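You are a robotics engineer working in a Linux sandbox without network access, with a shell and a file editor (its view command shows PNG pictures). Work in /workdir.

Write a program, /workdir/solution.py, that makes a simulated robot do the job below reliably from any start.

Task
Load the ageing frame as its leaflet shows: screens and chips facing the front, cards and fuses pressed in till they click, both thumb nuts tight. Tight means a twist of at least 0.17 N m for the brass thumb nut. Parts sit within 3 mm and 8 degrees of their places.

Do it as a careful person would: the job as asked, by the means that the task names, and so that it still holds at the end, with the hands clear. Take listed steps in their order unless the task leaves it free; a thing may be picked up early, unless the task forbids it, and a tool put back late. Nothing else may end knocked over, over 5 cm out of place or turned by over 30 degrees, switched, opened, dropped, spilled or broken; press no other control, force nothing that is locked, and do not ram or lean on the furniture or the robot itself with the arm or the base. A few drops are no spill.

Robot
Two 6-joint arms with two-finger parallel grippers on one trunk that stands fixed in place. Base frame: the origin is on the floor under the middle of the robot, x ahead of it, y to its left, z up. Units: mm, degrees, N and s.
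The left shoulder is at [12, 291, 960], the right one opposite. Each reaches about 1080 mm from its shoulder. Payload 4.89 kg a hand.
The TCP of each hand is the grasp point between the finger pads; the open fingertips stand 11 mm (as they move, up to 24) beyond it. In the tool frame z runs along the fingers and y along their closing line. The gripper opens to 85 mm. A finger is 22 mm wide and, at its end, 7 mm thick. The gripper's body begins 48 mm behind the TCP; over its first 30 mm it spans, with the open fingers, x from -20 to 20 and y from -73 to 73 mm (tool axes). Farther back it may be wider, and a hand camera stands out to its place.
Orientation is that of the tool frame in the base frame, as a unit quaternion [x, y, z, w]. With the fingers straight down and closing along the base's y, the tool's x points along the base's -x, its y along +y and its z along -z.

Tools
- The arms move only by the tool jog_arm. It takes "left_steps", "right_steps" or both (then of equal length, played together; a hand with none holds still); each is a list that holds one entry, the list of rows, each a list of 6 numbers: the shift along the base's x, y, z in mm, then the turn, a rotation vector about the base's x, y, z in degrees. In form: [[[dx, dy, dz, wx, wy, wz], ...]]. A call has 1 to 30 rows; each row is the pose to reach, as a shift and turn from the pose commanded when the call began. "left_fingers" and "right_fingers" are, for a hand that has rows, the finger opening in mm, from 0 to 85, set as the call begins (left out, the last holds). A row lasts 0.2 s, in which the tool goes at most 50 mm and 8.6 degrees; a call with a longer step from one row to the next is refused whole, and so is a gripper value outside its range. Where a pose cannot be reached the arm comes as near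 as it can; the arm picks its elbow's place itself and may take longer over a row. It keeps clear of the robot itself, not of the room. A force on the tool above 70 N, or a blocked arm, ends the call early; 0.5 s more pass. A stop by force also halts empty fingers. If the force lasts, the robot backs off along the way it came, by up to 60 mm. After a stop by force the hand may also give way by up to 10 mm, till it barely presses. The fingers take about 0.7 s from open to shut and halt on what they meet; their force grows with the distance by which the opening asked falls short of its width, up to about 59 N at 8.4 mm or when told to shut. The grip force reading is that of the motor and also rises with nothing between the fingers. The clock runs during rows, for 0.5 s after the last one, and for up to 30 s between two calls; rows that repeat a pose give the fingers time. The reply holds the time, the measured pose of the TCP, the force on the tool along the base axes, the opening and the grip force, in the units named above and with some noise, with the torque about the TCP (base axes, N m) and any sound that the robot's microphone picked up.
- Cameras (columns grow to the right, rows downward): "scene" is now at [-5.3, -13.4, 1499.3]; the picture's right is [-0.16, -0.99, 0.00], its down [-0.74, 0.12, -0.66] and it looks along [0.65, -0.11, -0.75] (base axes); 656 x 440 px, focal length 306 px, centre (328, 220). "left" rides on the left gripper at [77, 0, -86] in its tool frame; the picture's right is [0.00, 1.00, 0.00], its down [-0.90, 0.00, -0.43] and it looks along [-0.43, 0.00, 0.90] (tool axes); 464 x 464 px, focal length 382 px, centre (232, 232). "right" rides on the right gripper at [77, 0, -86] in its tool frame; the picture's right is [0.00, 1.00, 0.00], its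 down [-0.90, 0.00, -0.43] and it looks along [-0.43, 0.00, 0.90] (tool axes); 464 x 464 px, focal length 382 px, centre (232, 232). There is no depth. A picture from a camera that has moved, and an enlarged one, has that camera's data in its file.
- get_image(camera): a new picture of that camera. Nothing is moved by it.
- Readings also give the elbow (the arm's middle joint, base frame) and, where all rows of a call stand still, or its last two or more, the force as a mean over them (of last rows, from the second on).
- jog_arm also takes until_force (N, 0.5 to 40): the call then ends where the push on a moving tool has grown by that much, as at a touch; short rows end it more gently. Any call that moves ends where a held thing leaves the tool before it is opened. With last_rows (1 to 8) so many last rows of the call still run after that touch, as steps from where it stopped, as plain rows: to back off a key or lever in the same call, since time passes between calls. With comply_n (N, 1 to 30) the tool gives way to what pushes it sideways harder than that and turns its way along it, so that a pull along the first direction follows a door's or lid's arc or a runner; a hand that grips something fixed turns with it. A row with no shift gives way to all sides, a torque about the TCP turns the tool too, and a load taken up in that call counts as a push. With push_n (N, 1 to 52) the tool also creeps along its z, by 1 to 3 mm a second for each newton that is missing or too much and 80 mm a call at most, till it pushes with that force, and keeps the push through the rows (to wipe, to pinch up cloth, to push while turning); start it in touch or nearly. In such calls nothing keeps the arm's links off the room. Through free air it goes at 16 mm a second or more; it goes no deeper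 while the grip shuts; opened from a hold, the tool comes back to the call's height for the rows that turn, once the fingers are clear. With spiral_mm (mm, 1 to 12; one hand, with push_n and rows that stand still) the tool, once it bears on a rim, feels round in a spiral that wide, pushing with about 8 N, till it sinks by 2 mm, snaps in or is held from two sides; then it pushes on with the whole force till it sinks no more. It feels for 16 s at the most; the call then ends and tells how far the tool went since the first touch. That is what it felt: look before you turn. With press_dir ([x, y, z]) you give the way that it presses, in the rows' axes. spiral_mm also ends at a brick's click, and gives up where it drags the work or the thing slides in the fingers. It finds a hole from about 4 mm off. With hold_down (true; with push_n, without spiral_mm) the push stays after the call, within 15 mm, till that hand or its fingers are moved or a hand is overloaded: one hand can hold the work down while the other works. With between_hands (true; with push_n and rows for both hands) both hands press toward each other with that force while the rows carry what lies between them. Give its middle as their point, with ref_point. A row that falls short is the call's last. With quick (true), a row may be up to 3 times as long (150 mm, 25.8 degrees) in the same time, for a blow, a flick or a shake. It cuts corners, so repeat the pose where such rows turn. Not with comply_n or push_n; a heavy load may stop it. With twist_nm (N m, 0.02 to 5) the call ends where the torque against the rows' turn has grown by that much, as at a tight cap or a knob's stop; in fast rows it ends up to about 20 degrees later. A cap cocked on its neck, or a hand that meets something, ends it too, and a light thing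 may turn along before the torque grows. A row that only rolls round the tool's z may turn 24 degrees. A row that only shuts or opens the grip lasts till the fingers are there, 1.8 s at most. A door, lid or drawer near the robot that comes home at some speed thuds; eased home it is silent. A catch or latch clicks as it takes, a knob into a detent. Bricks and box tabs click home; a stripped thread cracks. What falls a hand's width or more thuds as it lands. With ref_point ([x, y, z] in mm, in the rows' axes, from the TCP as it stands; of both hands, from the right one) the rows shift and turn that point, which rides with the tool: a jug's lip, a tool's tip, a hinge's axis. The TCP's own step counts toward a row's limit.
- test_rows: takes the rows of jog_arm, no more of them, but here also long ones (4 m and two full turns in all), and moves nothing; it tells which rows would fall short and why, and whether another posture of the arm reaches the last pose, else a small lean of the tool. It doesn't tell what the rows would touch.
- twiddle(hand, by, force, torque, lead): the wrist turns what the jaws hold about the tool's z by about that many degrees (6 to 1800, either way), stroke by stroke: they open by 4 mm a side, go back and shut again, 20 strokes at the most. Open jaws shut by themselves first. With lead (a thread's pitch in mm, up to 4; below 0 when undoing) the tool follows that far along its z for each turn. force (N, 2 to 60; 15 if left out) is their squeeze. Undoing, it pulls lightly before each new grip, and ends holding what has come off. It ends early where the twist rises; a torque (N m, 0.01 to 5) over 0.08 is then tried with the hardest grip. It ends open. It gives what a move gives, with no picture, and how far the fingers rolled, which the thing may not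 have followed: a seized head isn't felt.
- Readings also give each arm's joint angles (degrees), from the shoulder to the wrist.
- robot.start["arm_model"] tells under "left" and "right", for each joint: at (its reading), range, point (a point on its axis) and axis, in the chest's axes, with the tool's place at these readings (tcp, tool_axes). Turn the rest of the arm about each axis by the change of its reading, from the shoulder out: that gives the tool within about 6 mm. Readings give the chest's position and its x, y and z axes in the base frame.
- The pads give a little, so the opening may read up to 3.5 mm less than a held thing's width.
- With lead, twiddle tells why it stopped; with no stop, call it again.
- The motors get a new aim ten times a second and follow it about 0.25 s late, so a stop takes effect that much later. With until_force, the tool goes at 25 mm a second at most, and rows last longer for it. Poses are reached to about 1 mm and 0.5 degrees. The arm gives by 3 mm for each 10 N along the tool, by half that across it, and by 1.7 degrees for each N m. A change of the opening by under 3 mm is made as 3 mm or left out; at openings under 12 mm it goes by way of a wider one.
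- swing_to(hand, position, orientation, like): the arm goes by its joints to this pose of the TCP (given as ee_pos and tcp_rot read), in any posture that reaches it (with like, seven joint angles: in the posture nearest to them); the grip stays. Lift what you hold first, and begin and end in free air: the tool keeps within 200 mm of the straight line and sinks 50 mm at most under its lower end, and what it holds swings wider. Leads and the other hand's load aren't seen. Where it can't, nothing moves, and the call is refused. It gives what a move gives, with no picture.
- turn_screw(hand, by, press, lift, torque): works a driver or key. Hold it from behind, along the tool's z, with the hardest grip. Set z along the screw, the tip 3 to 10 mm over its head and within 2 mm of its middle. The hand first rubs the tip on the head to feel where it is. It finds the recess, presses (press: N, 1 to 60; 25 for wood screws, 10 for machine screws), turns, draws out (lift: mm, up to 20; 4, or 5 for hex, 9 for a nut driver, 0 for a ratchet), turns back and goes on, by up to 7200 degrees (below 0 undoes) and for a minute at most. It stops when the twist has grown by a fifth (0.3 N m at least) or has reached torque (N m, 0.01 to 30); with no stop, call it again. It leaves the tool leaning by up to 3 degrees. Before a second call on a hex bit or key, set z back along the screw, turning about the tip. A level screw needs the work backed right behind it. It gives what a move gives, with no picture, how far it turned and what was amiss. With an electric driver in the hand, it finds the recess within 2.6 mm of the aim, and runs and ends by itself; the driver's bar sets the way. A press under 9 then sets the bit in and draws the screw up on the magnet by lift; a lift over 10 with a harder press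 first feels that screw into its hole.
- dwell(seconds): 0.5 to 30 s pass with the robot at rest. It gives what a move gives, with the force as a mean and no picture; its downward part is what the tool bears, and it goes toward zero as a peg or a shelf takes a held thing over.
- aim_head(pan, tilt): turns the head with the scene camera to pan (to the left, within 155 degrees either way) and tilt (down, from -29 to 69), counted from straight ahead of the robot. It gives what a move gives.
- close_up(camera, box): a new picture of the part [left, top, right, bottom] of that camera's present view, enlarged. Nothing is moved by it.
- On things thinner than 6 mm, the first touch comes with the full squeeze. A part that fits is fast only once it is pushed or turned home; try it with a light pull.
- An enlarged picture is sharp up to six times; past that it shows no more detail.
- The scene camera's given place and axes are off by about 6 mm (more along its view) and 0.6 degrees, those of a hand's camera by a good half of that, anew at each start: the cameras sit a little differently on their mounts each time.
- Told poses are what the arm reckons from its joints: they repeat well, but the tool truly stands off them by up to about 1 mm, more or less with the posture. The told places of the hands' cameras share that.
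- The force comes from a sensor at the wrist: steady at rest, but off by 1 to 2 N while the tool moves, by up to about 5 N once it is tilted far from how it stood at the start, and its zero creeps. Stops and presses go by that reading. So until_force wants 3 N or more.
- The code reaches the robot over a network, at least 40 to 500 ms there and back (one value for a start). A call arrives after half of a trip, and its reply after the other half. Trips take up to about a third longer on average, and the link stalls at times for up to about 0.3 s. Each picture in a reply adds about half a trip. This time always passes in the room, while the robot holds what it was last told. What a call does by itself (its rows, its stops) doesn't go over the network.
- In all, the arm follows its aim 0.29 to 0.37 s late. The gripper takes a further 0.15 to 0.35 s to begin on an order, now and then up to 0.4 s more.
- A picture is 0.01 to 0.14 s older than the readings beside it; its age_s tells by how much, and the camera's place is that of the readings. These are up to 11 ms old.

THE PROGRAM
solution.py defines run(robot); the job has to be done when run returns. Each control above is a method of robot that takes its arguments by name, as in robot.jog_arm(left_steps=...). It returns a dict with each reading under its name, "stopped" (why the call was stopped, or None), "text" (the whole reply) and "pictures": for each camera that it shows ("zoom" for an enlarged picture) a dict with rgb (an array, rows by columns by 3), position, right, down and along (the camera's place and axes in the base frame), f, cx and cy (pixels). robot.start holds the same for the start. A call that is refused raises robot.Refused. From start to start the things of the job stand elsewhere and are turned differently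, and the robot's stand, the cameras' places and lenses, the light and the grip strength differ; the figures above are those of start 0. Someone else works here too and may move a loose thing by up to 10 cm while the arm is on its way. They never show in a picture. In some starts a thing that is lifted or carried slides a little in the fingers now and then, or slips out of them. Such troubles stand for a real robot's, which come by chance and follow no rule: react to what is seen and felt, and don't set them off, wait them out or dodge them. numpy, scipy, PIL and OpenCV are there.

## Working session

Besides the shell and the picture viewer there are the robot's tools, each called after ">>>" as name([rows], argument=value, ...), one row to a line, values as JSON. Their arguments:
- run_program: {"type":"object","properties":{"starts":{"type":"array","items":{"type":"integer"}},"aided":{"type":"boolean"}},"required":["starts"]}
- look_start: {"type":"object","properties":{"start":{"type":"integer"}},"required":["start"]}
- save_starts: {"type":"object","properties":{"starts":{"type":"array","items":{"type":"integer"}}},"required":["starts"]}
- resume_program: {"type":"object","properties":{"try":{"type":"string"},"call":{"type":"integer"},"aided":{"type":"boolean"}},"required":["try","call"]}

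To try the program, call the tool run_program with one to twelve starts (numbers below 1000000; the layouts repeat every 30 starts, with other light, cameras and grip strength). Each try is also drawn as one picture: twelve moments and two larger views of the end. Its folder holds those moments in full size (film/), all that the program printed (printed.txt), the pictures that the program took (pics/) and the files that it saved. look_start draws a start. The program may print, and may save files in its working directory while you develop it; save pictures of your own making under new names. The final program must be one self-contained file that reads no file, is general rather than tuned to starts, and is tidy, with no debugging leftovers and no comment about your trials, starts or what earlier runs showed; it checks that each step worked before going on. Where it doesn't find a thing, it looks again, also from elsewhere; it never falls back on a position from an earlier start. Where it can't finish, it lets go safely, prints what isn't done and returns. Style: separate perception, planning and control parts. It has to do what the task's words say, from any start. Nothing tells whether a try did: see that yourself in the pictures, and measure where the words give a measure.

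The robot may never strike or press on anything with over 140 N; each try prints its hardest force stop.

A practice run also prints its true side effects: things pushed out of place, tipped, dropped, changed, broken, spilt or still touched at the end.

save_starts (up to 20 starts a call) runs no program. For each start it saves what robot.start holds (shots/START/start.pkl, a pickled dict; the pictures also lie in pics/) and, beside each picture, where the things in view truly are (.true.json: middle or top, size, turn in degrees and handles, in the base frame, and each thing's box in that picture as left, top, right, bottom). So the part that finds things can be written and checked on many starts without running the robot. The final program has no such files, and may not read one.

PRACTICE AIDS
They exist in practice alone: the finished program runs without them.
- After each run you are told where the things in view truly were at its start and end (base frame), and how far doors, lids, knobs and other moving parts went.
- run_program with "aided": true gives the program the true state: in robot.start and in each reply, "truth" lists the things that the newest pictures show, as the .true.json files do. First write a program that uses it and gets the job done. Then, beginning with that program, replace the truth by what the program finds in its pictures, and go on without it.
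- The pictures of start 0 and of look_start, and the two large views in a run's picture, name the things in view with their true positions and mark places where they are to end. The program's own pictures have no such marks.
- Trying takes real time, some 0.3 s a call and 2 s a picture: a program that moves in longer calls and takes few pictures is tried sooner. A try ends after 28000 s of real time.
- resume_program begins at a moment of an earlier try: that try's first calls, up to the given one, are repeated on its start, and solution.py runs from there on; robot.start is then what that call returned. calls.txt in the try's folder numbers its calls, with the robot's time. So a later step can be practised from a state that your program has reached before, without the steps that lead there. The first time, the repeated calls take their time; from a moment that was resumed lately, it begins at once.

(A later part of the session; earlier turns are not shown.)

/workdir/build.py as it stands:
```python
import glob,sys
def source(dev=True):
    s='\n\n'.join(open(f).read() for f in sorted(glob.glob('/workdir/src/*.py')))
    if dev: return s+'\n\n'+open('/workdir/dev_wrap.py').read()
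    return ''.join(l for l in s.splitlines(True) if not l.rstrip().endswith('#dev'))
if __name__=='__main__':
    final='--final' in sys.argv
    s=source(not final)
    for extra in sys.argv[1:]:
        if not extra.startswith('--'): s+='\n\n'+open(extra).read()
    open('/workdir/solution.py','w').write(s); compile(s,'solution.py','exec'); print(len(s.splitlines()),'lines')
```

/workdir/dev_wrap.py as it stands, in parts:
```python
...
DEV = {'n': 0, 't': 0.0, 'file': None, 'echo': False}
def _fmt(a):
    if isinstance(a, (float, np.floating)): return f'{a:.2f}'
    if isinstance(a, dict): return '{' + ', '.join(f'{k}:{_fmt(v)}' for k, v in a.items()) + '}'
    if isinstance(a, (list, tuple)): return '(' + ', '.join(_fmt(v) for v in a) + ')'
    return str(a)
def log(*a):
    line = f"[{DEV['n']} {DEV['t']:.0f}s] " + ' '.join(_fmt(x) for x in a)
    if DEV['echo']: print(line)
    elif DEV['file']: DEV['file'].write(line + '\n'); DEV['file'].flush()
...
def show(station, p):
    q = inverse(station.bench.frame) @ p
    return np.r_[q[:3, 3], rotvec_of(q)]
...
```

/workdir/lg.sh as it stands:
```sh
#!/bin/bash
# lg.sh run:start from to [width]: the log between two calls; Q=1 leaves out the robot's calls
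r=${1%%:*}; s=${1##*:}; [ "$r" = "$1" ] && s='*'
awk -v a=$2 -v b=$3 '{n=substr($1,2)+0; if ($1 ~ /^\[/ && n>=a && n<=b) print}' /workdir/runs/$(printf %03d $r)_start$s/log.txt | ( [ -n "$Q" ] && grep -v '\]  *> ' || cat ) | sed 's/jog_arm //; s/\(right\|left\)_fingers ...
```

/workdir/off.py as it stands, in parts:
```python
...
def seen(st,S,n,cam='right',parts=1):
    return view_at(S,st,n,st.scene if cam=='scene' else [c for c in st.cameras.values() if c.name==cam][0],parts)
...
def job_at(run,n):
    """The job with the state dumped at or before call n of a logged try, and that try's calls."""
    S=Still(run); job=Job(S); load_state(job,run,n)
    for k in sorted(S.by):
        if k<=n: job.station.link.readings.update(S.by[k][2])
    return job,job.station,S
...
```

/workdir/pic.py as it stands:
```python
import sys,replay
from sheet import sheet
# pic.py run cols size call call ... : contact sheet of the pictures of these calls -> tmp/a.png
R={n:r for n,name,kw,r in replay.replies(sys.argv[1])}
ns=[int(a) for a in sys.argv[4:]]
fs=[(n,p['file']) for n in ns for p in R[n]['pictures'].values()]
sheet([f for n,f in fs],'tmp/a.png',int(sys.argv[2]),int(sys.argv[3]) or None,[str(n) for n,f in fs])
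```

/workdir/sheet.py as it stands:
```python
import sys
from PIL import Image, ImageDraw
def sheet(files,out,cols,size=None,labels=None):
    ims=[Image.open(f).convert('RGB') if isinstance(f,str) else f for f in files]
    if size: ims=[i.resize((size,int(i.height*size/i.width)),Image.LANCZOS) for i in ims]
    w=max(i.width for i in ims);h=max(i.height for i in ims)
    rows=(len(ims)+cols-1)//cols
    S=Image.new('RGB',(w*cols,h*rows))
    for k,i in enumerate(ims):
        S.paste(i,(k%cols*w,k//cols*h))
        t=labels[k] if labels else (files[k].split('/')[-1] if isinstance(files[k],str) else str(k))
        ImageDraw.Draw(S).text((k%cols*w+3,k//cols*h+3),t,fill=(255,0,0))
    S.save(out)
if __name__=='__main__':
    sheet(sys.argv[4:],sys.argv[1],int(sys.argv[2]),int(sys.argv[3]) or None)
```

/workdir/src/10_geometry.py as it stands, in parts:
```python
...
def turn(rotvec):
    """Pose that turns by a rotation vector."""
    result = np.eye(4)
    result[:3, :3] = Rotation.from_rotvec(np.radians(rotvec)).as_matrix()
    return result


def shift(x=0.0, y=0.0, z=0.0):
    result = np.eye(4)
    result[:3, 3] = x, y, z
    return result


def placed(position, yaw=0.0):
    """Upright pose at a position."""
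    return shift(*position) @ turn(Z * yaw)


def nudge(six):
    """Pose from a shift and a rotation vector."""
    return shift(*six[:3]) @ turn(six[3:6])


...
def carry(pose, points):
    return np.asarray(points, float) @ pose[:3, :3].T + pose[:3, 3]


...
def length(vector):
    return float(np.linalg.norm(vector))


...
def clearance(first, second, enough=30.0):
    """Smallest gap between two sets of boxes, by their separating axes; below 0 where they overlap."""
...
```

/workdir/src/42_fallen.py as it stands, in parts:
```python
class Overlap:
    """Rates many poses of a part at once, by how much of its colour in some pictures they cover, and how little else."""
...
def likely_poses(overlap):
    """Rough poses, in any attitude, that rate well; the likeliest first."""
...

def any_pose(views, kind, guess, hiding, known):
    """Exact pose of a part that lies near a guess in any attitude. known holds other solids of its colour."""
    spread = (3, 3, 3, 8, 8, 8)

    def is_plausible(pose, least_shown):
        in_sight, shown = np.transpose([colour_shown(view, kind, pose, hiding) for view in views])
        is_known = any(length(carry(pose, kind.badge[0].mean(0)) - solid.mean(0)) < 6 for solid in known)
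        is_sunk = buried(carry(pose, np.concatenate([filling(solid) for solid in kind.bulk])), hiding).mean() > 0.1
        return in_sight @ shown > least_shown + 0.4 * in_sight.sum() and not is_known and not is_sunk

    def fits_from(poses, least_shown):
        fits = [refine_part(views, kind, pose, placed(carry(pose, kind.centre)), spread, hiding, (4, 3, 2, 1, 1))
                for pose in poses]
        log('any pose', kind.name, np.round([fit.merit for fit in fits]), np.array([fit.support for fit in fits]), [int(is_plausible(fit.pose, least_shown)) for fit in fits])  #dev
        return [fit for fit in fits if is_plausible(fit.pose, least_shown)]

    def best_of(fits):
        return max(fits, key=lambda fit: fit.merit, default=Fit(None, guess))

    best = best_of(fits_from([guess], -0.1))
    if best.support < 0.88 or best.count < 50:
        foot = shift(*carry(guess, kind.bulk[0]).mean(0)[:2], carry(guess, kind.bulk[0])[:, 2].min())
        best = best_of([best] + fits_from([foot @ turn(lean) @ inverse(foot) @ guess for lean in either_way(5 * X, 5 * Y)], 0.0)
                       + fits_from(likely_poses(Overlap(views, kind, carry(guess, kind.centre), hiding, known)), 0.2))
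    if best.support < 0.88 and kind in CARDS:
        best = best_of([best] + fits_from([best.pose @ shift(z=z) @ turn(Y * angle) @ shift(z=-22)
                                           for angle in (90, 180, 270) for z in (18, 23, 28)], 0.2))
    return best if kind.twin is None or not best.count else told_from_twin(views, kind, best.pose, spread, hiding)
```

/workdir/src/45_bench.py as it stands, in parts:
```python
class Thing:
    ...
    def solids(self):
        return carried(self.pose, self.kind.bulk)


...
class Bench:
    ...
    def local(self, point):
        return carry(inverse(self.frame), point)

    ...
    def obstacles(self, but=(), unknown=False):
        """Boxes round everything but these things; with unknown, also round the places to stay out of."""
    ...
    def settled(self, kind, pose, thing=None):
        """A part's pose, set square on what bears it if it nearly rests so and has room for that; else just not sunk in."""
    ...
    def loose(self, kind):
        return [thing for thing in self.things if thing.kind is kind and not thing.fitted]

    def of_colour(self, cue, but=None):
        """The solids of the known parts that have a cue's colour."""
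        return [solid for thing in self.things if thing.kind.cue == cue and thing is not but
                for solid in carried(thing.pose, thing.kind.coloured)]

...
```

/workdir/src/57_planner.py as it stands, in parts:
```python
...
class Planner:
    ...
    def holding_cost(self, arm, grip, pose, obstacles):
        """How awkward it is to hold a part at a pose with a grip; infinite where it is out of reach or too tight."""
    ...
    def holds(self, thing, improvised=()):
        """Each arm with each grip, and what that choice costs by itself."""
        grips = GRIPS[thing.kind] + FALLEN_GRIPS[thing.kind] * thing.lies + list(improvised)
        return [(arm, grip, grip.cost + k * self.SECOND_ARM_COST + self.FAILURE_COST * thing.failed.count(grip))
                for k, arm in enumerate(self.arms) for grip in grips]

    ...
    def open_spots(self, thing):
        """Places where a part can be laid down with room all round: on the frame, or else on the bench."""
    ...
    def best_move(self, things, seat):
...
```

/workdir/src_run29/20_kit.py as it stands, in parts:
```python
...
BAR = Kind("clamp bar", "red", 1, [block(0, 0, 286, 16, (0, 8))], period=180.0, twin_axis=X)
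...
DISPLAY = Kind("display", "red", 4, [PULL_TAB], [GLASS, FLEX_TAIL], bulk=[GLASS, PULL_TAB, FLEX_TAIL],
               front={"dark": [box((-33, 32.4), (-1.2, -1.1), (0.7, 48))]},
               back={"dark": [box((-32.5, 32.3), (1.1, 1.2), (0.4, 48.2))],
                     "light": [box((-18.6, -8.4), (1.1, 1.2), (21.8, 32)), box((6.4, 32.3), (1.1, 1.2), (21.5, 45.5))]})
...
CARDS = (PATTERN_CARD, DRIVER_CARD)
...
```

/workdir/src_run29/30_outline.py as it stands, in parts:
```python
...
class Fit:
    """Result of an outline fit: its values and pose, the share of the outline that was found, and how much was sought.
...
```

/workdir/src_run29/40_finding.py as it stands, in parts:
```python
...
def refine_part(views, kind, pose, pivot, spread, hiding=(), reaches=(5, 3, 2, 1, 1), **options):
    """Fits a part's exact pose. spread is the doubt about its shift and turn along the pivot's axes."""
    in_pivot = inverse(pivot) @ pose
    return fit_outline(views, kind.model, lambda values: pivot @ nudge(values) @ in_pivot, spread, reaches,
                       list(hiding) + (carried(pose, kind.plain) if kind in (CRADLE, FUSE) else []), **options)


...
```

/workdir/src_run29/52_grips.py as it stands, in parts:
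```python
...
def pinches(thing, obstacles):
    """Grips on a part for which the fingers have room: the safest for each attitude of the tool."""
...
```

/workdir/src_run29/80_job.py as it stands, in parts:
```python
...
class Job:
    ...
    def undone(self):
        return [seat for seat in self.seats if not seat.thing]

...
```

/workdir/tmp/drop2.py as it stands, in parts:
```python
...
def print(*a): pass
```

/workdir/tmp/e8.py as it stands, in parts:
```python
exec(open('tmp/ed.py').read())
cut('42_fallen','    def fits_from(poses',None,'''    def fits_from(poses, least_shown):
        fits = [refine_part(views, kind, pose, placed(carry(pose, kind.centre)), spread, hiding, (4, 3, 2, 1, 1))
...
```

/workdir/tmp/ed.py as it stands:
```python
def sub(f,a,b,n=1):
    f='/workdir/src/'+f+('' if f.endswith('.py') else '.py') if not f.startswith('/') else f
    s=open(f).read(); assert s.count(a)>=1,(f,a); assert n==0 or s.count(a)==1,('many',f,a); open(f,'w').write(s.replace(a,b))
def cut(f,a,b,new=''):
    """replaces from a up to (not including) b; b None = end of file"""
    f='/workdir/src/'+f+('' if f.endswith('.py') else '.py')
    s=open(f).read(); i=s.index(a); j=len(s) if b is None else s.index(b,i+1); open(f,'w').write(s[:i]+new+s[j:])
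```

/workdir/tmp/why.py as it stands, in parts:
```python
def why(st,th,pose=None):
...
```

View /workdir/tmp/a.png

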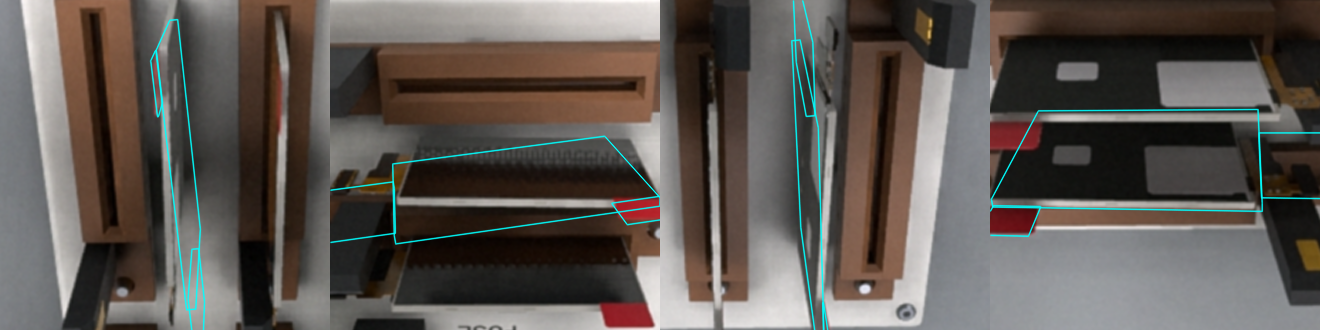

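```bash
cd /workdir && cat > tmp/e9.py <<'E'
exec(open('tmp/ed.py').read())
sub('42_fallen','''def any_pose(views''','''def look_alikes(kind):
    """Turns in a part's own frame after which its outline is much the same."""
    if kind in CARDS:
        return [shift(z=z) @ turn(Y * angle) @ shift(z=-22) for angle in (90, 180, 270) for z in (18, 23, 28)]
    return [shift(*kind.middle) @ turn(X * angle) @ shift(*-kind.middle) for angle in (45, 90, 135)] * (kind is BAR)


def any_pose(views''')
sub('42_fallen','''    spread = (3, 3, 3, 8, 8, 8)
''','''    spread, chance = (3, 3, 3, 8, 8, 8), np.random.default_rng(len(views))
''')
cut('42_fallen','    def fits_from(poses','    return best if kind.twin','''    def bettered(best, poses, least_shown):
        fits = [refine_part(views, kind, pose, placed(carry(pose, kind.centre)), spread, hiding, (4, 3, 2, 1, 1))
                for pose in poses]
        log('any pose', kind.name, np.round([fit.merit for fit in fits]), np.array([fit.support for fit in fits]), [int(is_plausible(fit.pose, least_shown)) for fit in fits])  #dev
        fits = [best] * bool(best.count) + [fit for fit in fits if is_plausible(fit.pose, least_shown)]
        return max(fits, key=lambda fit: fit.merit, default=best)

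    best = bettered(Fit(None, guess), [guess], -0.1)
    if best.support < 0.88 or best.count < 50:
        best = bettered(best, likely_poses(Overlap(views, kind, carry(guess, kind.centre), hiding, known)), 0.2)
    if 0 < best.support < 0.95:
        best = bettered(best, [best.pose @ each for each in look_alikes(kind)], 0.2)
    for _ in range(2):
        if 0.3 < best.support < 0.8:
            jolts = [nudge(values) for values in chance.normal(0, (2, 2, 2, 5, 5, 5), (7, 6))]
            best = bettered(best, [best.pose @ shift(*kind.centre) @ jolt @ shift(*-kind.centre) for jolt in jolts], -0.1)
''')
E
python3 tmp/e9.py; cat > tmp/t43.py <<'E'
exec(open('off.py').read()); DEV['echo']=False
def redo(run,n0,calls,kind,place):
    job,st,S=job_at(run,n0); b=st.bench
    th=min(b.loose(kind),key=lambda t:length(b.local(t.pose[:3,3])-place))
    V=[seen(st,S,n) for n in calls]; pose=th.pose
    for k in range(2,len(V)+1):
        f=any_pose(V[:k],kind,pose,b.obstacles([th]),b.of_colour(kind.cue,th)); print(run,k,show(st,b.settled(kind,f.pose,th)),round(f.support,2),f.count,flush=True)
        if f.support>.45: pose=f.pose
        if f.support>(.88 if k==2 else .8): break
redo('30:97',997,(999,1001,1003,1006),DISPLAY,(-209,-138,10))
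redo('30:98',863,(865,867,869,872),DISPLAY,(-209,-138,10))
redo('30:99',1005,(1007,1009,1011,1014),DISPLAY,(-269,-138,10))
redo('28:75',466,(468,470,472,475),DISPLAY,(-239,-138,-24))
redo('28:75',501,(503,505,507,510),DISPLAY,(-239,-104,-24))
redo('28:66',584,(600,602),DISPLAY,(-239,-104,-24))
redo('28:65',267,(269,271),BAR,(19,177,-28))
redo('28:65',296,(304,306),BAR,(19,177,-28))
E
export OMP_NUM_THREADS=1 OPENBLAS_NUM_THREADS=1; (python3 tmp/t43.py > tmp/o0.txt 2>&1 & python3 tmp/t42.py 030 display,bar,card 0/1 94@838 93@582 92@191 98@781 2>&1 | grep -v "any pose\|facing" > tmp/o1.txt; wait); cat tmp/o0.txt tmp/o1.txt | cut -c1-120
```

```text
30:97 2 [-209.29 -139.62    9.95    1.7   -90.23   -1.78] 1.0 89.0
30:98 2 [-209.64 -141.4    10.48    4.12  -89.86   -3.95] 0.97 96.0
30:99 2 [-269.35 -140.97    9.7  -125.12    3.75 -124.87] 0.8 160.0
30:99 3 [-269.38 -140.96    9.65 -125.02    3.16 -124.91] 0.81 160.0
28:75 2 [-240.19 -138.37  -23.76   -0.49    0.34    0.43] 0.99 77.0
28:75 2 [-239.73 -103.33  -23.89    0.82   -0.07    0.06] 0.89 76.0
28:66 2 [-238.62 -103.49  -23.59    2.79   -0.5     0.12] 0.99 75.0
28:65 2 [ 19.64 177.73 -28.    -0.     0.     6.05] 1.0 236.0
28:65 2 [  2.67 146.26 -28.     0.    -0.    -0.27] 0.99 123.0
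30:92@191 card 0.78/3/0 0.82/3/1 16s 
off [-0.23 -0.59  2.68] 737.2325371586506 [740.0, 784.0]
30:93@582 bar 0.91/6/2 5s BAD
off [-6.21  0.21 -0.67] 739.0473220820836 [740.0, 748.0]
30:94@838 display 0.67/31/2 0.69/32/3 0.44/32/3 28s BAD
off [ 7.45 24.39 18.85] 764.5908760856157 [768.0, 828.0]
30:98@781 display 0.53/71/19 0.49/59/23 0.85/0/0 26s 
off [-0.25 -0.35 -0.17] 739.7550050102533 [734.0, 832.0]
```

```bash
cd /workdir && ./lg.sh 30:95 857 885 190 | grep -v "settle\|as taken\|slid"; Q=1 ./lg.sh 30:95 640 800 170 | grep "MOVE\|DROP\|MISHAP\|seated"
```

```text
[857 2177s] > r 3 {} [ 348.2 -186.8 828.6] F [-0.2 0.2 0. ] M [ 0.04 -0.01 -0.02] w 13.10 g 0.10 
[858 2179s] > r 3 {} [ 348.3 -186.1 828.4] F [-0.1 -0.2 0.5] M [ 0.12 0.01 -0.04] w 13.10 g 0 
[859 2180s] > r 3 {} [ 348.2 -186.6 828.5] F [0. 0.2 0.4] M [ 0.05 0.03 -0.04] w 13.10 g 0 
[860 2182s] > r 7 {until_force:4} [ 347.6 -186.4 804.4] F [-0.1 0.3 0.4] M [ 0.03 0.02 -0.02] w 13.10 g 0.10 
[861 2184s] > r 6 {until_force:4} [ 347.6 -186.5 798.1] F [0. 0. 0.7] M [ 0.08 0.02 -0.02] w 13.10 g 0 
[862 2186s] > r 1 {f:0} [ 347.5 -186.5 798. ] F [0.1 0.1 0.6] M [ 0.05 0.06 -0.02] w 2.10 g 56.60 
[862 2186s] take -0.39 2.10 [-0.28 0.21 -0.49] [0.24 0.04 0.08]
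[863 2187s] > r 5 {} [ 348. -186.5 812.6] F [-0.2 -0.6 -0.5] M [ 0.12 0.04 -0.06] w 2.10 g 56.40 
[864 2192s] > r 19 {} [ 608.4 -348.3 868.7] F [-0.5 0.2 0.4] M [ 0.06 -0.03 -0.02] w 2.10 g 56.70 
[866 2192s] in hand [0.63 0. 0.04 0.1 0.48 0.09 0. 0. 0.14 0.04] 0.47 92 truth (([-0.6 0.3 -9.2], 90, 0, (806, 866)))
[867 2196s] > r 2 {} [ 608.3 -348.3 871.9] F [-0.2 0.3 0.2] M [ 0.02 0. -0.03] w 2.10 g 56.50 
[869 2196s] in hand [ 0.68 0. 0.79 0.18 0.57 0.12 -0.06 0. 0.11 0.01] 0.46 92 truth (([-0.6 0.3 -9.4], 90, 0, (809, 869)))
[870 2200s] > r 2 {} [ 608.4 -348.6 874.8] F [-0.3 0.1 -0.3] M [ 0.06 -0.01 -0.04] w 2.10 g 56.20 
[872 2200s] in hand [ 0.71 0. -1.01 0.12 1.75 0.14 -0.03 0. 0.22 0.07] 0.46 92 truth (([-0.8 0.5 -9.3], 90, 0, (812, 872)))
[873 2204s] > r 2 {} [ 608.3 -348.4 877.7] F [ 0.3 0. -0.3] M [ 0.08 0.08 -0.05] w 2.10 g 56.30 
[874 2206s] > r 7 {} [ 608.7 -349.4 869.6] F [-0.6 -0.2 0.8] M [ 0.1 -0.04 -0.01] w 2.10 g 56.40 
[876 2206s] in hand [ 0.06 -0. 1.11 -0.06 -0.83 -0.01 0. 0. -0.03 -0.03] 0.25 16 truth (([-0.1 0.5 -9.1], 90, 0, (807, 867)))
[877 2210s] > r 3 {} [ 608.3 -348.9 869.4] F [0. 0. 0.4] M [ 0.09 0.03 -0.02] w 2.10 g 56.50 
[878 2212s] > r 3 {} [ 608.8 -348.7 868.9] F [0.1 0. 0.5] M [ 0.08 0.04 -0.03] w 2.10 g 56.50 
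[879 2213s] > r 3 {} [ 608.9 -349. 868.6] F [-0.1 0.3 0. ] M [ 0.05 0.03 -0.03] w 2.10 g 55.90 
[879 2213s] above [ 60.74 -69.44 47.36 -0.26 0.06 -0.01]
[880 2216s] > r 10 {until_force:4} [ 608.9 -348.8 839.8] F [0.1 0.4 0.3] M [ 0.03 0.04 -0.02] w 2.10 g 56 
[881 2218s] > r 16 {until_force:4} [ 608.5 -348.9 836.9] F [-0.6 0.2 0.6] M [ 0.07 -0.06 -0.02] w 2.10 g 56.30 stopped in row 7 (right hand): touch
[881 2218s] contact [ 60.39 -69.65 15.66 -0.26 0.06 -0.01]
[882 2219s] > r 4 {push_n:10, } [ 609.1 -349. 836.6] F [ 0.1 -0.9 8.8] M [0.23 0.24 0. ] w 2.10 g 56.90 
[883 2221s] > r 4 {push_n:2, } [ 609.2 -349. 836.6] F [-0.8 -0.3 2.8] M [ 0.15 0.07 -0.01] w 2.10 g 56.40 
[883 2221s] opening {} [ 60.81 -69.17 15.37 -0.19 0.21 -0.01]
[884 2238s] > r 4 {push_n:10, , spiral_mm:2.50} [ 609.1 -348.2 836.5] F [-2.2 -1.4 7.8] M [-0.05 0.07 0.62] w 2.30 g 56.40 the right tool went since the first touch: [-0.2, 0.9, -0.3]
[885 2240s] > r 4 {push_n:2, } [ 608.9 -348.4 836.6] F [-0.7 -2.5 3.4] M [-0.1 0.06 0.83] w 2.30 g 57 
[885 2240s] opening {spiral_mm:2.50} [ 60.71 -68.79 15.35 -0.08 -0.37 -2.22]
[656 1615s] seated [-68. -68.62 0.07 0.23 -0.06 0.12] 1 (([-67.52 -68.94 26.27], (768, 820), -45, 0))
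[656 1615s] MOVE display 1 seat right ((2, 0, 38), 0, 0, 5.50, , ) 0.29 from [-240.79 -139.2 -24.01 -0.32 0. -0.08]
[666 1636s] DROP display 5 [-213.5 -118.11 79.15 0.43 -0.55 0.25]
[670 1641s] MISHAP display 1 it slipped out of the fingers
[679 1654s] MOVE display 1 seat right ((2, 0, 38), 0, 0, 5.50, , ) 0.29 from [-239.59 -104.81 -24.01 -0.27 -0. -0.05]
[703 1701s] seated [ 61.5 -19.93 6.11 0.38 -0.82 0.61] 0.96 ()
[703 1701s] MOVE display 2 seat right ((2, 0, 38), 0, 0, 5.50, , ) 0.36 from [-238.65 -69.79 -23.98 0.68 0.01 -0.01]
[714 1723s] DROP display 10 [-76.25 -20.66 74.18 0.04 -0.1 -0.11]
[718 1728s] MISHAP display 2 it slipped out of the fingers
[727 1742s] MOVE display 2 seat right ((2, 0, 38), 0, 0, 5.50, , ) 0.41 from [-239.27 -35.24 -23.97 1.28 0.01 -0.11]
[781 1909s] seated [-74.57 -21.02 6.09 0.08 -0.36 0.05] 0.91 ()
[781 1909s] MOVE display 3 seat right ((2, 0, 38), 0, 0, 5.50, , ) 0.53 from [-240.33 -137.17 -23.7 -3.02 -0.33 0.11]
[792 1960s] DROP display 6 [-178.73 -105.31 80.29 -2.74 -0.11 0.24]
[796 1965s] MISHAP display 3 it slipped out of the fingers
```

```bash
cd /workdir && Q=1 ./lg.sh 30:95 718 781 170 | grep -v "settle\|as taken\|slid\|any pose"; python3 pic.py 30:95 3 440 720 739 781
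```

```text
[718 1728s] MISHAP display 2 it slipped out of the fingers
[723 1731s] found display [-90.54 30.42 30. ] -45.07 0.16 score 0.53 0
[723 1731s] found display [-91.28 23.35 30. ] -44.06 0.09 score 0.59 0.60
[727 1742s] study display 2 [-57.26 -22.82 15.91 -83.93 -0.2 2.22] 0.97 297 (([-0.6 -1.3 -0.4], 174, 84, (783, 793)))
[727 1742s] MOVE display 2 seat right ((2, 0, 38), 0, 0, 5.50, , ) 0.41 from [-239.27 -35.24 -23.97 1.28 0.01 -0.11]
[729 1776s] inspect display 0 [-239.47 -36.14 -23.94 0.28 -0.11 0.11] moved [-0.78 -0.5 0.02 -0.79 0.62 0.21] 0.87 146
[736 1789s] take -0.03 2.10 [-0.11 0.39 -0.03] [-0.02 -0.09 0.14]
[740 1795s] in hand [ 0.01 0. -0.01 0.13 0.03 0.06 0.02 0. 0.08 0.05] 0.74 93 truth (([-0.6 -0. 0.4], 90, 0, (816, 876)))
[742 1800s] above [-75.85 -20.77 47.82 0.34 0.01 0.19]
[744 1804s] contact [-75.85 -20.49 18.42 0.34 0.01 0.19]
[746 1808s] opening {} [-75.74 -20.8 18.31 0.23 -0.04 0.19]
[748 1826s] opening {spiral_mm:2.50} [-75.6 -21.96 17.8 0.04 -0.48 -0.06]
[749 1828s] deeper [-75.57 -22.33 17.69 0.03 -0.74 -0.06]
[751 1828s] in hand [ 0.02 -0. -0.01 0.15 0.07 0.04 0.1 -0. 0.12 0.03] 0.79 91 truth (([-0.3 0.2 0.5], 90, 1, (785, 846)))
[751 1828s] lies at [-0.74 -1.27 11.7 -0.57 -0.39 -0.11]
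[754 1835s] in hand [ 0.01 0. -0.02 0.11 0.05 0.11 -0.03 -0. 0.14 0.07] 0.72 92 truth (([0.2 0. 0.5], 90, 0, (816, 876)))
[757 1843s] above [-76.69 -22.17 47.95 0.03 0.23 0.15]
[759 1847s] contact [-76.62 -21.68 18.35 0.03 0.23 0.19]
[761 1850s] opening {} [-76.55 -21.47 18.15 0.03 0.23 0.15]
[763 1869s] opening {spiral_mm:2.50} [-77.98 -23.57 18.04 0.11 0.02 0.04]
[764 1870s] deeper [-78.1 -23.21 17.94 -0.04 0.08 -0.06]
[766 1870s] in hand [ 0.31 -0. 1.18 0.38 1.01 0.01 0.15 0. -0.03 0. ] 0.89 93 truth (([-0.4 0.3 0.3], 90, 0, (786, 846)))
[766 1870s] lies at [-3.87 0.41 10.8 0.47 1.06 -0.06]
[769 1876s] in hand [-0.01 -0. -0.02 0.06 0.01 -0.01 0.09 0. 0.03 0.09] 0.71 93 truth (([0.5 0. 1.6], 90, 1, (817, 877)))
[770 1882s] above [-76.11 -20.86 48.07 0.05 -0.18 0.05]
[772 1886s] contact [-75.61 -20.65 16.87 0.05 -0.18 0.05]
[774 1889s] opening {} [-75.54 -20.58 16.87 0.05 -0.18 0.05]
[775 1900s] opening {spiral_mm:2.50} [-76.29 -22.03 4.93 -0.67 1.26 -0.46]
[777 1900s] in hand [-0.04 -0. -0.02 0.24 0.02 -0.03 0.05 0. -0.08 0.1 ] 0.89 80 truth (([0. 0.2 1.5], 90, 1, (774, 834)))
[777 1900s] lies at [-1.02 -0.65 -1.04 0.26 1.55 -0.43]
[781 1909s] seated [-74.57 -21.02 6.09 0.08 -0.36 0.05] 0.91 ()
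[781 1909s] DONE display 2 2
[781 1909s] MOVE display 3 seat right ((2, 0, 38), 0, 0, 5.50, , ) 0.53 from [-240.33 -137.17 -23.7 -3.02 -0.33 0.11]
```

View /workdir/tmp/a.png

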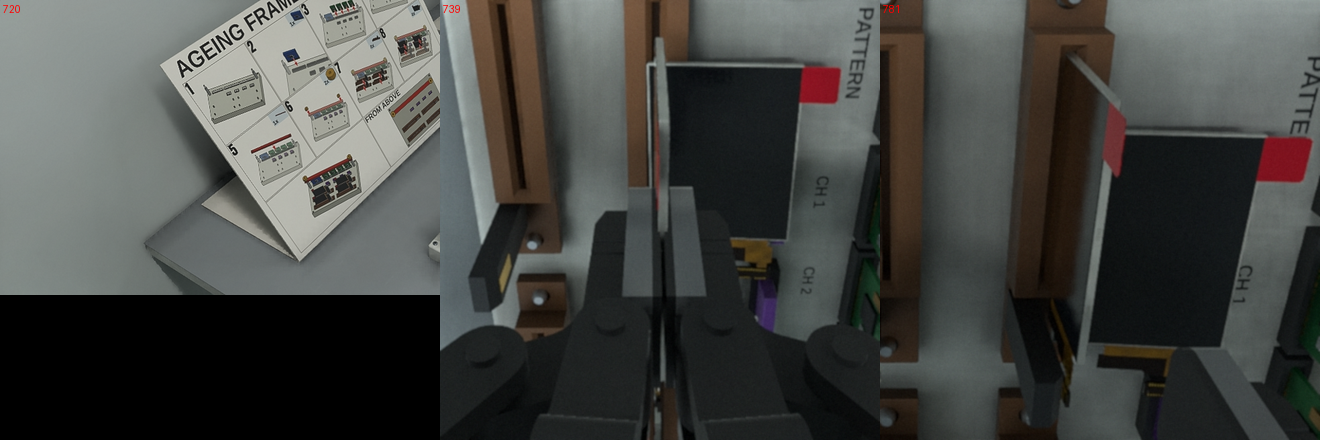

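```bash
cd /workdir && cat tmp/why.py; cat > tmp/t44.py <<'E'
exec(open('off.py').read())
import time
def look(run,n,kind):
    job,st,S=job_at(run,n); b=st.bench; P=st.planner
    seat=[s for s in job.undone() if s.kind is kind][0]
    for th in b.loose(kind):
        if not (th.lies or kind is BAR or clearance(th.solids(),[b.over_frame],1)<0): continue
        ob=b.obstacles([th],unknown=True); t=time.time(); imp=pinches(th,ob)
        ok=[(a.side,_fmt(g.label),round(c+h,1)) for a,g,c in P.holds(th,imp) for h in [P.holding_cost(a,g,th.pose,ob)] if h<np.inf]
        print(run,show(st,th.pose),'clear',clearance(th.solids(),ob),'pinches',len(imp),'holds',len(ok),sorted(ok,key=lambda x:x[2])[:4],'spots',[b.local(s[:3,3]).round() for s in P.open_spots(th)])
        m=P.best_move([th],seat); print('  ->',m and (m.seat and 'seat',show(st,m.target),_fmt(m.grip.label),m.cost,m.makeshift),round(time.time()-t))
if __name__=='__main__':
    for a in sys.argv[1:]:
        run,n,k=a.split(','); look(run,int(n),globals()[k])
E
python3 tmp/t44.py 30:95,727,DISPLAY 30:93,597,BAR 30:92,984,BAR
```

```text
def why(st,th,pose=None):
    import collections
    b=st.bench; obstacles=b.obstacles([th],unknown=True); out=collections.defaultdict(list); pose=th.pose if pose is None else pose
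    for arm,grip,_ in st.planner.holds(th):
        if arm is not st.arms[0]: continue
        tool=pose@grip.pose; lean=180-tilt_of(tool)
        if lean>62 or abs(tool[2,1])>.6: continue
        c=st.planner.holding_cost(arm,grip,pose,obstacles)
        if c<np.inf: out['ok'].append((grip.label,round(lean),round(c,1))); continue
        hand=hand_solids(grip.opening); S=carried(tool,finger_solids(grip.width)+hand)+[s for h in (3,15,35) for s in carried(over(tool,h),hand)]
        gaps=[clearance(S,[o],3) for o in obstacles]; j=int(np.argmin(gaps))
        if gaps[j]<.5: out[str(b.local(obstacles[j].mean(0)).round())].append((grip.label,round(lean),round(gaps[j],1)))
        else: out['ik'].append((grip.label,round(lean)))
    for k,v in out.items():
        v=sorted(v,key=lambda e:-e[-1]); print('   ',k,len(v),_fmt(v[:3]))
30:95 [-57.26 -22.82  15.91 -83.93  -0.2    2.22] clear -1.6420332933440998 pinches 0 holds 0 [] spots [array([  90., -145.,  -28.]), array([ -90., -145.,  -28.]), array([-210.,   70.,  -28.])]
  -> None 26
30:93 [-12.53 107.38 -27.29  -4.    -0.13   1.9 ] clear -8.248183412360126 pinches 0 holds 0 [] spots [array([ 60., -45.,   0.]), array([  0., -45.,   0.]), array([ 60., 145., -28.])]
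  -> None 10
30:92 [-7.46 81.41 -2.5  -4.12 -0.01 -0.14] clear -3.1107160502480777 pinches 0 holds 0 [] spots [array([ 60., -45.,   0.]), array([ -0., -45.,   0.])]
  -> None 9
```

```bash
cd /workdir && cat > tmp/t45.py <<'E'
exec(open('off.py').read()); exec(open('tmp/why.py').read())
job,st,S=job_at('30:95',727); b=st.bench
th=[t for t in b.loose(DISPLAY) if t.lies][0]; why(st,th)
job,st,S=job_at('30:93',597); b=st.bench
th=b.loose(BAR)[0]; ob=b.obstacles([th],unknown=True)
for o in ob:
    c=clearance(th.solids(),[o])
    if c<12: print(b.local(o).min(0).round(),b.local(o).max(0).round(),round(c,1))
E
python3 tmp/t45.py | cut -c1-260; grep -n "def finger_solids" -A32 src/50_kinematics.py
```

```text
    [-133.   63.   60.] 12 ((((0.00, 0.75, 46.00), 90, -52, 3, touch, ), 32, -2.90), (((0.00, 0.75, 46.00), -90, 52, 3, touch, ), 32, -2.90), (((-8.00, 0.75, 24.25), 90, -140, 3.50, touch, sideways), 49, -4.90))
    [-32.  23.  13.] 4 ((((0.00, 0.75, 46.00), 90, -60, 3, touch, ), 24, -0.20), (((0.00, 0.75, 46.00), 90, -75, 3, touch, ), 9, -0.20), (((0.00, 0.75, 46.00), -90, 60, 3, touch, ), 24, -0.20))
    [-28. -27.  28.] 16 ((((0.00, 0.75, 8.00), 90, -110, 3, touch, ), 26, -3.00), (((0.00, 0.75, 8.00), -90, 110, 3, touch, ), 26, -3.00), (((0.00, 0.75, 8.00), 90, -130, 3, touch, ), 46, -3.20))
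    [-76. -21.  10.] 22 ((((-8.00, 0.75, 24.25), 90, -60, 3.50, touch, sideways), 32, -1.50), (((-8.00, 0.75, 24.25), 90, -120, 3.50, touch, sideways), 29, -1.50), (((-8.00, 0.75, 24.25), -90, 60, 3.50, touch, sideways), 32, -1.50))
    [ 33. -22.  60.] 6 ((((20.00, 0.75, 24.25), 90, -39, 3.50, touch, sideways), 52, -9.50), (((20.00, 0.75, 24.25), -90, 39, 3.50, touch, sideways), 52, -9.50), (((20.00, 0.75, 24.25), 90, -33, 3.50, touch, sideways), 58, -16.70))
[-1500. -1500.   -68.] [1500. 1500.  -28.] 0.0
[-146.  -93.  -28.] [146.  93.   0.] 1.9
[ -6.  93. -32.] [ 58. 129. -28.] -0.3
[ -4. 107. -28.] [ 56. 116. -20.] -8.2
```

```bash
cd /workdir && ls -d src*; grep -l "drag" src*/*.py | head; f=$(grep -l "def drag_free" src*/*.py | tail -1); [ -n "$f" ] && grep -n "def drag_free" -A28 $f | cut -d- -f2-; grep -h "drag" runs/02[2-5]_*/log.txt | cut -c1-160 | head
```

```text
src
src_run19
src_run21
src_run24
src_run26
src_run27
src_run29
src_run21/57_planner.py
src_run21/74_station.py
src_run21/80_job.py
178:    def drag_free(self, thing):
        """Drags a lying part into the open with the shut fingers on its top. Tells whether there was a way to try."""
        plan = self.planner.drag(thing)
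        if plan is None:
            return False
        arm, start, end, goal = plan
        log('DRAG', arm.side, show(self, start), show(self, end))  #dev
        self.call_up(arm)
        if not self.travel(arm, raised(start, 25), 0):
            return False
        arm.settle(raised(start, 20))
        if arm.feel(raised(start, -6), 4, 1.5):
            arm.press(6, way=(end - start)[:3, 3])
            arm.ease()
            thing.pose = goal
        arm.move(raised(arm.pose, 30), 6)
        thing.studied, thing.views = False, []
        return True

    def seated_pose(self, view, thing, pose):
        """Fits a part near the pose where it should sit."""
        return refine_part([view], thing.kind, pose, pose @ shift(*thing.kind.middle), (3, 2, 3, 2, 4, 1.5),
                           self.bench.obstacles([thing]))

    def review(self, seats):
        """Looks the filled seats over, closely where there is a doubt. Empties those whose part is out of place."""
        bench = self.bench
        self.park(self.arms)
        overview = self.scene.look(carry(bench.frame, block(0, 0, *2 * np.array(FRAME_HALF), (0, 70))), 1.1)
```

```bash
cd /workdir && ls && wc -l src/*.py && cat build.py && cat tmp/ed.py
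```

```text
build.py
dev.py
dev_wrap.py
grab.py
lg.sh
lib0.py
m1.py
m2.py
m3.py
m4.py
m5.py
m6.py
off.py
pic.py
pics
replay.py
rsheet.py
runs
sheet.py
shots
solution.py
src
src_run19
src_run21
src_run24
src_run26
src_run27
src_run29
start0
tmp
   193 src/10_geometry.py
   165 src/20_kit.py
   259 src/30_outline.py
   309 src/40_finding.py
   114 src/42_fallen.py
   193 src/45_bench.py
    69 src/50_kinematics.py
   180 src/52_grips.py
    46 src/55_routes.py
   192 src/57_planner.py
   151 src/70_control.py
   236 src/74_station.py
   296 src/76_trip.py
    73 src/80_job.py
  2476 total
import glob,sys
def source(dev=True):
    s='\n\n'.join(open(f).read() for f in sorted(glob.glob('/workdir/src/*.py')))
    if dev: return s+'\n\n'+open('/workdir/dev_wrap.py').read()
    return ''.join(l for l in s.splitlines(True) if not l.rstrip().endswith('#dev'))
if __name__=='__main__':
    final='--final' in sys.argv
    s=source(not final)
    for extra in sys.argv[1:]:
        if not extra.startswith('--'): s+='\n\n'+open(extra).read()
    open('/workdir/solution.py','w').write(s); compile(s,'solution.py','exec'); print(len(s.splitlines()),'lines')
def sub(f,a,b,n=1):
    f='/workdir/src/'+f+('' if f.endswith('.py') else '.py') if not f.startswith('/') else f
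    s=open(f).read(); assert s.count(a)>=1,(f,a); assert n==0 or s.count(a)==1,('many',f,a); open(f,'w').write(s.replace(a,b))
def cut(f,a,b,new=''):
    """replaces from a up to (not including) b; b None = end of file"""
    f='/workdir/src/'+f+('' if f.endswith('.py') else '.py')
    s=open(f).read(); i=s.index(a); j=len(s) if b is None else s.index(b,i+1); open(f,'w').write(s[:i]+new+s[j:])
```

```bash
cd /workdir && cat src/45_bench.py
```

```text
class Thing:
    """One part, where it was last seen. views are close pictures of it there; failed lists grips that went wrong.

    A doubtful part has to be looked at from several sides before it is taken.
    """

    def __init__(self, kind, pose, score=1.0):
        self.kind, self.pose, self.score = kind, pose, score
        self.fitted = False
        self.doubtful = self.lies
        self.views = []
        self.failed = []

    @property
    def middle(self):
        return carry(self.pose, self.kind.middle)

    @property
    def lies(self):
        return tilt_of(self.pose) > 30

    def solids(self):
        return carried(self.pose, self.kind.bulk)


def surroundings(thing, margin):
    """Points that span a part with a margin round it."""
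    points = np.concatenate(thing.solids())
    return np.concatenate([points + margin * step for step in (X, -X, Y, -Y)])


SETTLING_ANGLES = {FUSE: 8.0, DISPLAY: 4.0, BAR: 15.0, CRADLE: 5.0, NUT: 12.0}


class Bench:
    """What is known of the bench: the frame, the racks, the leaflet and the parts.

    ROOM is the bench's top and the wall behind it. AREA is where parts are looked for, round the frame. The hands
    stay clear of the kit that stands to its right, and of the bench's back as long as the leaflet's place isn't known.
    """

    AREA = np.array([(-430, -240, 0), (390, -240, 0), (390, 440, 0), (-430, 440, 0)], float)
    NEIGHBOUR = [box((330, 900), (-35, 440), (0, 25)), box((340, 900), (-22, 40), (0, 175)),
                 box((520, 900), (-260, 440), (0, 175)), box((280, 900), (190, 440), (0, 300))]
    BACK = [box((-260, 280), (180, 440), (0, 300))]
    ROOM = [block(0, 0, 3000, 3000, (-40, 0)), box((-1500, 1500), (440, 540), (0, 1500))]

    def __init__(self, frame):
        self.frame = frame
        self.things, self.holders = [], []
        self.fuse_rack = self.leaflet = None
        self.last_loss = None
        self.decoys = []
        self.surveyed = False

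    @property
    def ground(self):
        """The frame's pose, let down onto the bench."""
        return self.frame @ shift(z=-FRAME_HEIGHT)

    @property
    def height(self):
        return self.frame[2, 3] - FRAME_HEIGHT

    @property
    def over_frame(self):
        """A box round the space on the frame."""
        return carry(self.frame, block(0, 0, 2 * FRAME_HALF[0], 2 * FRAME_HALF[1], (0, 70)))

    def local(self, point):
        return carry(inverse(self.frame), point)

    def racks(self):
        solids = [solid for kind, pose in self.holders for solid in carried(pose, HOLDERS[kind])]
        return solids + ([] if self.fuse_rack is None else carried(self.fuse_rack, FUSE_RACK))

    def obstacles(self, but=(), unknown=False):
        """Boxes round everything but these things; with unknown, also round the places to stay out of."""
        solids = carried(self.ground, self.ROOM) + carried(self.frame, [FRAME_BODY] + SOCKETS + STUDS + PEGS) + self.racks()
        if self.leaflet is not None:
            solids += carried(self.leaflet, LEAFLET)
        if unknown:
            solids += carried(self.ground, self.NEIGHBOUR + (self.BACK if self.leaflet is None else []))
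        return solids + [solid for thing in self.things if thing not in but for solid in thing.solids()]

    def support(self, point):
        """Height of the bench, the frame or the rack's plate under a point."""
        plates = [carry(pose, HOLDERS[kind][0]) for kind, pose in self.holders] + [carry(self.frame, FRAME_BODY)]
        if self.fuse_rack is not None:
            plates.append(carry(self.fuse_rack, FUSE_RACK[0]))
        middles, axes, halves = box_frames(plates)
        under = np.all(np.abs(np.einsum("nkc,nc->nk", axes, point - middles))[:, :2] < halves[:, :2], 1)
        return float(np.max((middles + halves)[under, 2], initial=self.height))

    def is_work_area(self, view, point):
        """Whether a point lies on the kit's part of the bench, and isn't seen as a picture on the leaflet."""
        place = self.local(point)[:2]
        hiding = carried(self.ground, self.BACK) if self.leaflet is None else carried(self.leaflet, LEAFLET[:1])
        return (np.all((place > self.AREA[0, :2]) & (place < self.AREA[2, :2]))
                and not blocked(view.eye, point[None], hiding + carried(self.ground, self.NEIGHBOUR[:2]))[0])

    def stances(self, kind, point):
        """Ways in which a part may rest near a point, as poses over the surface that bears it."""
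        square = turn(Z * yaw_of(self.frame))
        if kind in HOLDERS:
            return [square @ shift(z=RACK_FLOOR)]
        if kind is NUT:
            return [np.eye(4)]
        step = {BAR: 2.0, CRADLE: 6.0, FUSE: 12.0}[kind]
        spins = [square @ turn(Z * yaw) for yaw in np.arange(0, kind.period, step)]
        if kind is not FUSE:
            return spins
        lying = [spin @ shift(z=2.6) @ turn(X * 90.0) for spin in spins]
        at_holder = self.fuse_rack is None or any(
            length((carry(self.fuse_rack, (0, y, 0)) - point)[:2]) < 12 for y in FUSE_HOLDERS)
        return lying + ([square @ shift(z=FUSE_IN_HOLDER)] if at_holder else [])

    def settled(self, kind, pose, thing=None):
        """A part's pose, set square on what bears it if it nearly rests so and has room for that; else just not sunk in."""
        axis = int(np.argmax(np.abs(pose[2, :3])))
        level = Rotation.align_vectors([Z], [pose[:3, axis] * np.sign(pose[2, axis])])[0].as_rotvec(degrees=True)
        middle = carry(pose, kind.bulk[0].mean(0))
        square = shift(*middle) @ turn(level) @ shift(*-middle) @ pose
        rise = self.support(middle) - np.concatenate(carried(square, kind.bulk))[:, 2].min()
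        if (length(level) < SETTLING_ANGLES.get(kind, 0) and abs(rise) < (1.5 if kind is FUSE else 2.5)
                and not stands_in_holder(kind, pose)
                and (kind is FUSE or clearance(carried(raised(square, rise + 1), kind.bulk), self.obstacles([thing])) > -1)):
            return raised(square, rise)
        sunk = max(self.support(corner) - corner[2] for corner in carry(pose, kind.bulk[0]))
        return raised(pose, sunk) if 0 < sunk < 5.0 else pose

    def loose(self, kind):
        return [thing for thing in self.things if thing.kind is kind and not thing.fitted]

    def of_colour(self, cue, but=None):
        """The solids of the known parts that have a cue's colour."""
        return [solid for thing in self.things if thing.kind.cue == cue and thing is not but
                for solid in carried(thing.pose, thing.kind.coloured)]

    def missing(self):
        return [kind for kind in KINDS if sum(thing.kind is kind for thing in self.things) < kind.count]

    def lose(self, thing):
        """Forgets a part that isn't where it was."""
        self.things.remove(thing)
        self.last_loss, self.decoys, self.surveyed = thing.middle, [], False

    def dismiss(self, thing):
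        """Forgets what only looked like a part."""
        self.things.remove(thing)
        self.decoys.append((thing.kind, thing.middle))
        self.surveyed = False

    def forget(self, kind):
        """Forgets all about the loose parts of a kind, so that they are looked for afresh."""
        self.things = [thing for thing in self.things if thing.fitted or thing.kind is not kind]
        self.decoys = []

    def is_decoy(self, thing):
        return any(kind is thing.kind and length(spot - thing.middle) < 15 for kind, spot in self.decoys)

    def update(self, view, kinds=KINDS):
        """Takes in what a picture shows of the loose parts: drops those that are gone, and adds new ones.

        A part that turns up after a loss may have fallen, so it is doubtful; so is a card whose chip doesn't show.
        """
        for kind in kinds:
            for thing in self.loose(kind):
                in_sight, shown = colour_shown(view, kind, thing.pose, self.obstacles([thing]))
                if in_sight > 0.3 and shown < 0.4:
                    log('gone', kind.name, self.local(thing.middle), in_sight, shown)  #dev
                    self.lose(thing)
            missing = kind.count - sum(thing.kind is kind for thing in self.things)
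            if missing <= 0:
                continue
            found = []
            for rough, score in find_parts(view, kind, self):
                fit = resting_pose([view], kind, rough, self.obstacles())
                found.append(Thing(kind, self.settled(kind, fit.pose) if fit.support > 0.3 else rough, score + fit.support))
                log('found', kind.name, self.local(found[-1].middle), yaw_of(fit.pose), tilt_of(fit.pose), 'score', score, fit.support)  #dev
            found = [thing for thing in found if thing.score > 1.1 and not self.is_decoy(thing)]
            for thing in sorted(found, key=lambda each: -each.score)[:missing]:
                thing.doubtful |= (self.last_loss is not None
                                   or kind in CARDS and facing(view, kind, thing.pose, self.obstacles()) < 0.05)
                self.things.append(thing)
                self.note_holder(thing)

    def note_holder(self, thing):
        """Notes the piece of rack that a card or a display stands in."""
        if thing.kind in HOLDERS and not thing.doubtful and not thing.lies and thing.pose[2, 3] < self.height + 2 * RACK_FLOOR:
            pose = placed(thing.pose[:3, 3], yaw_of(self.frame))
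            self.holders = [each for each in self.holders if length(each[1][:3, 3] - pose[:3, 3]) > 15]
            self.holders.append((thing.kind, pose))
```

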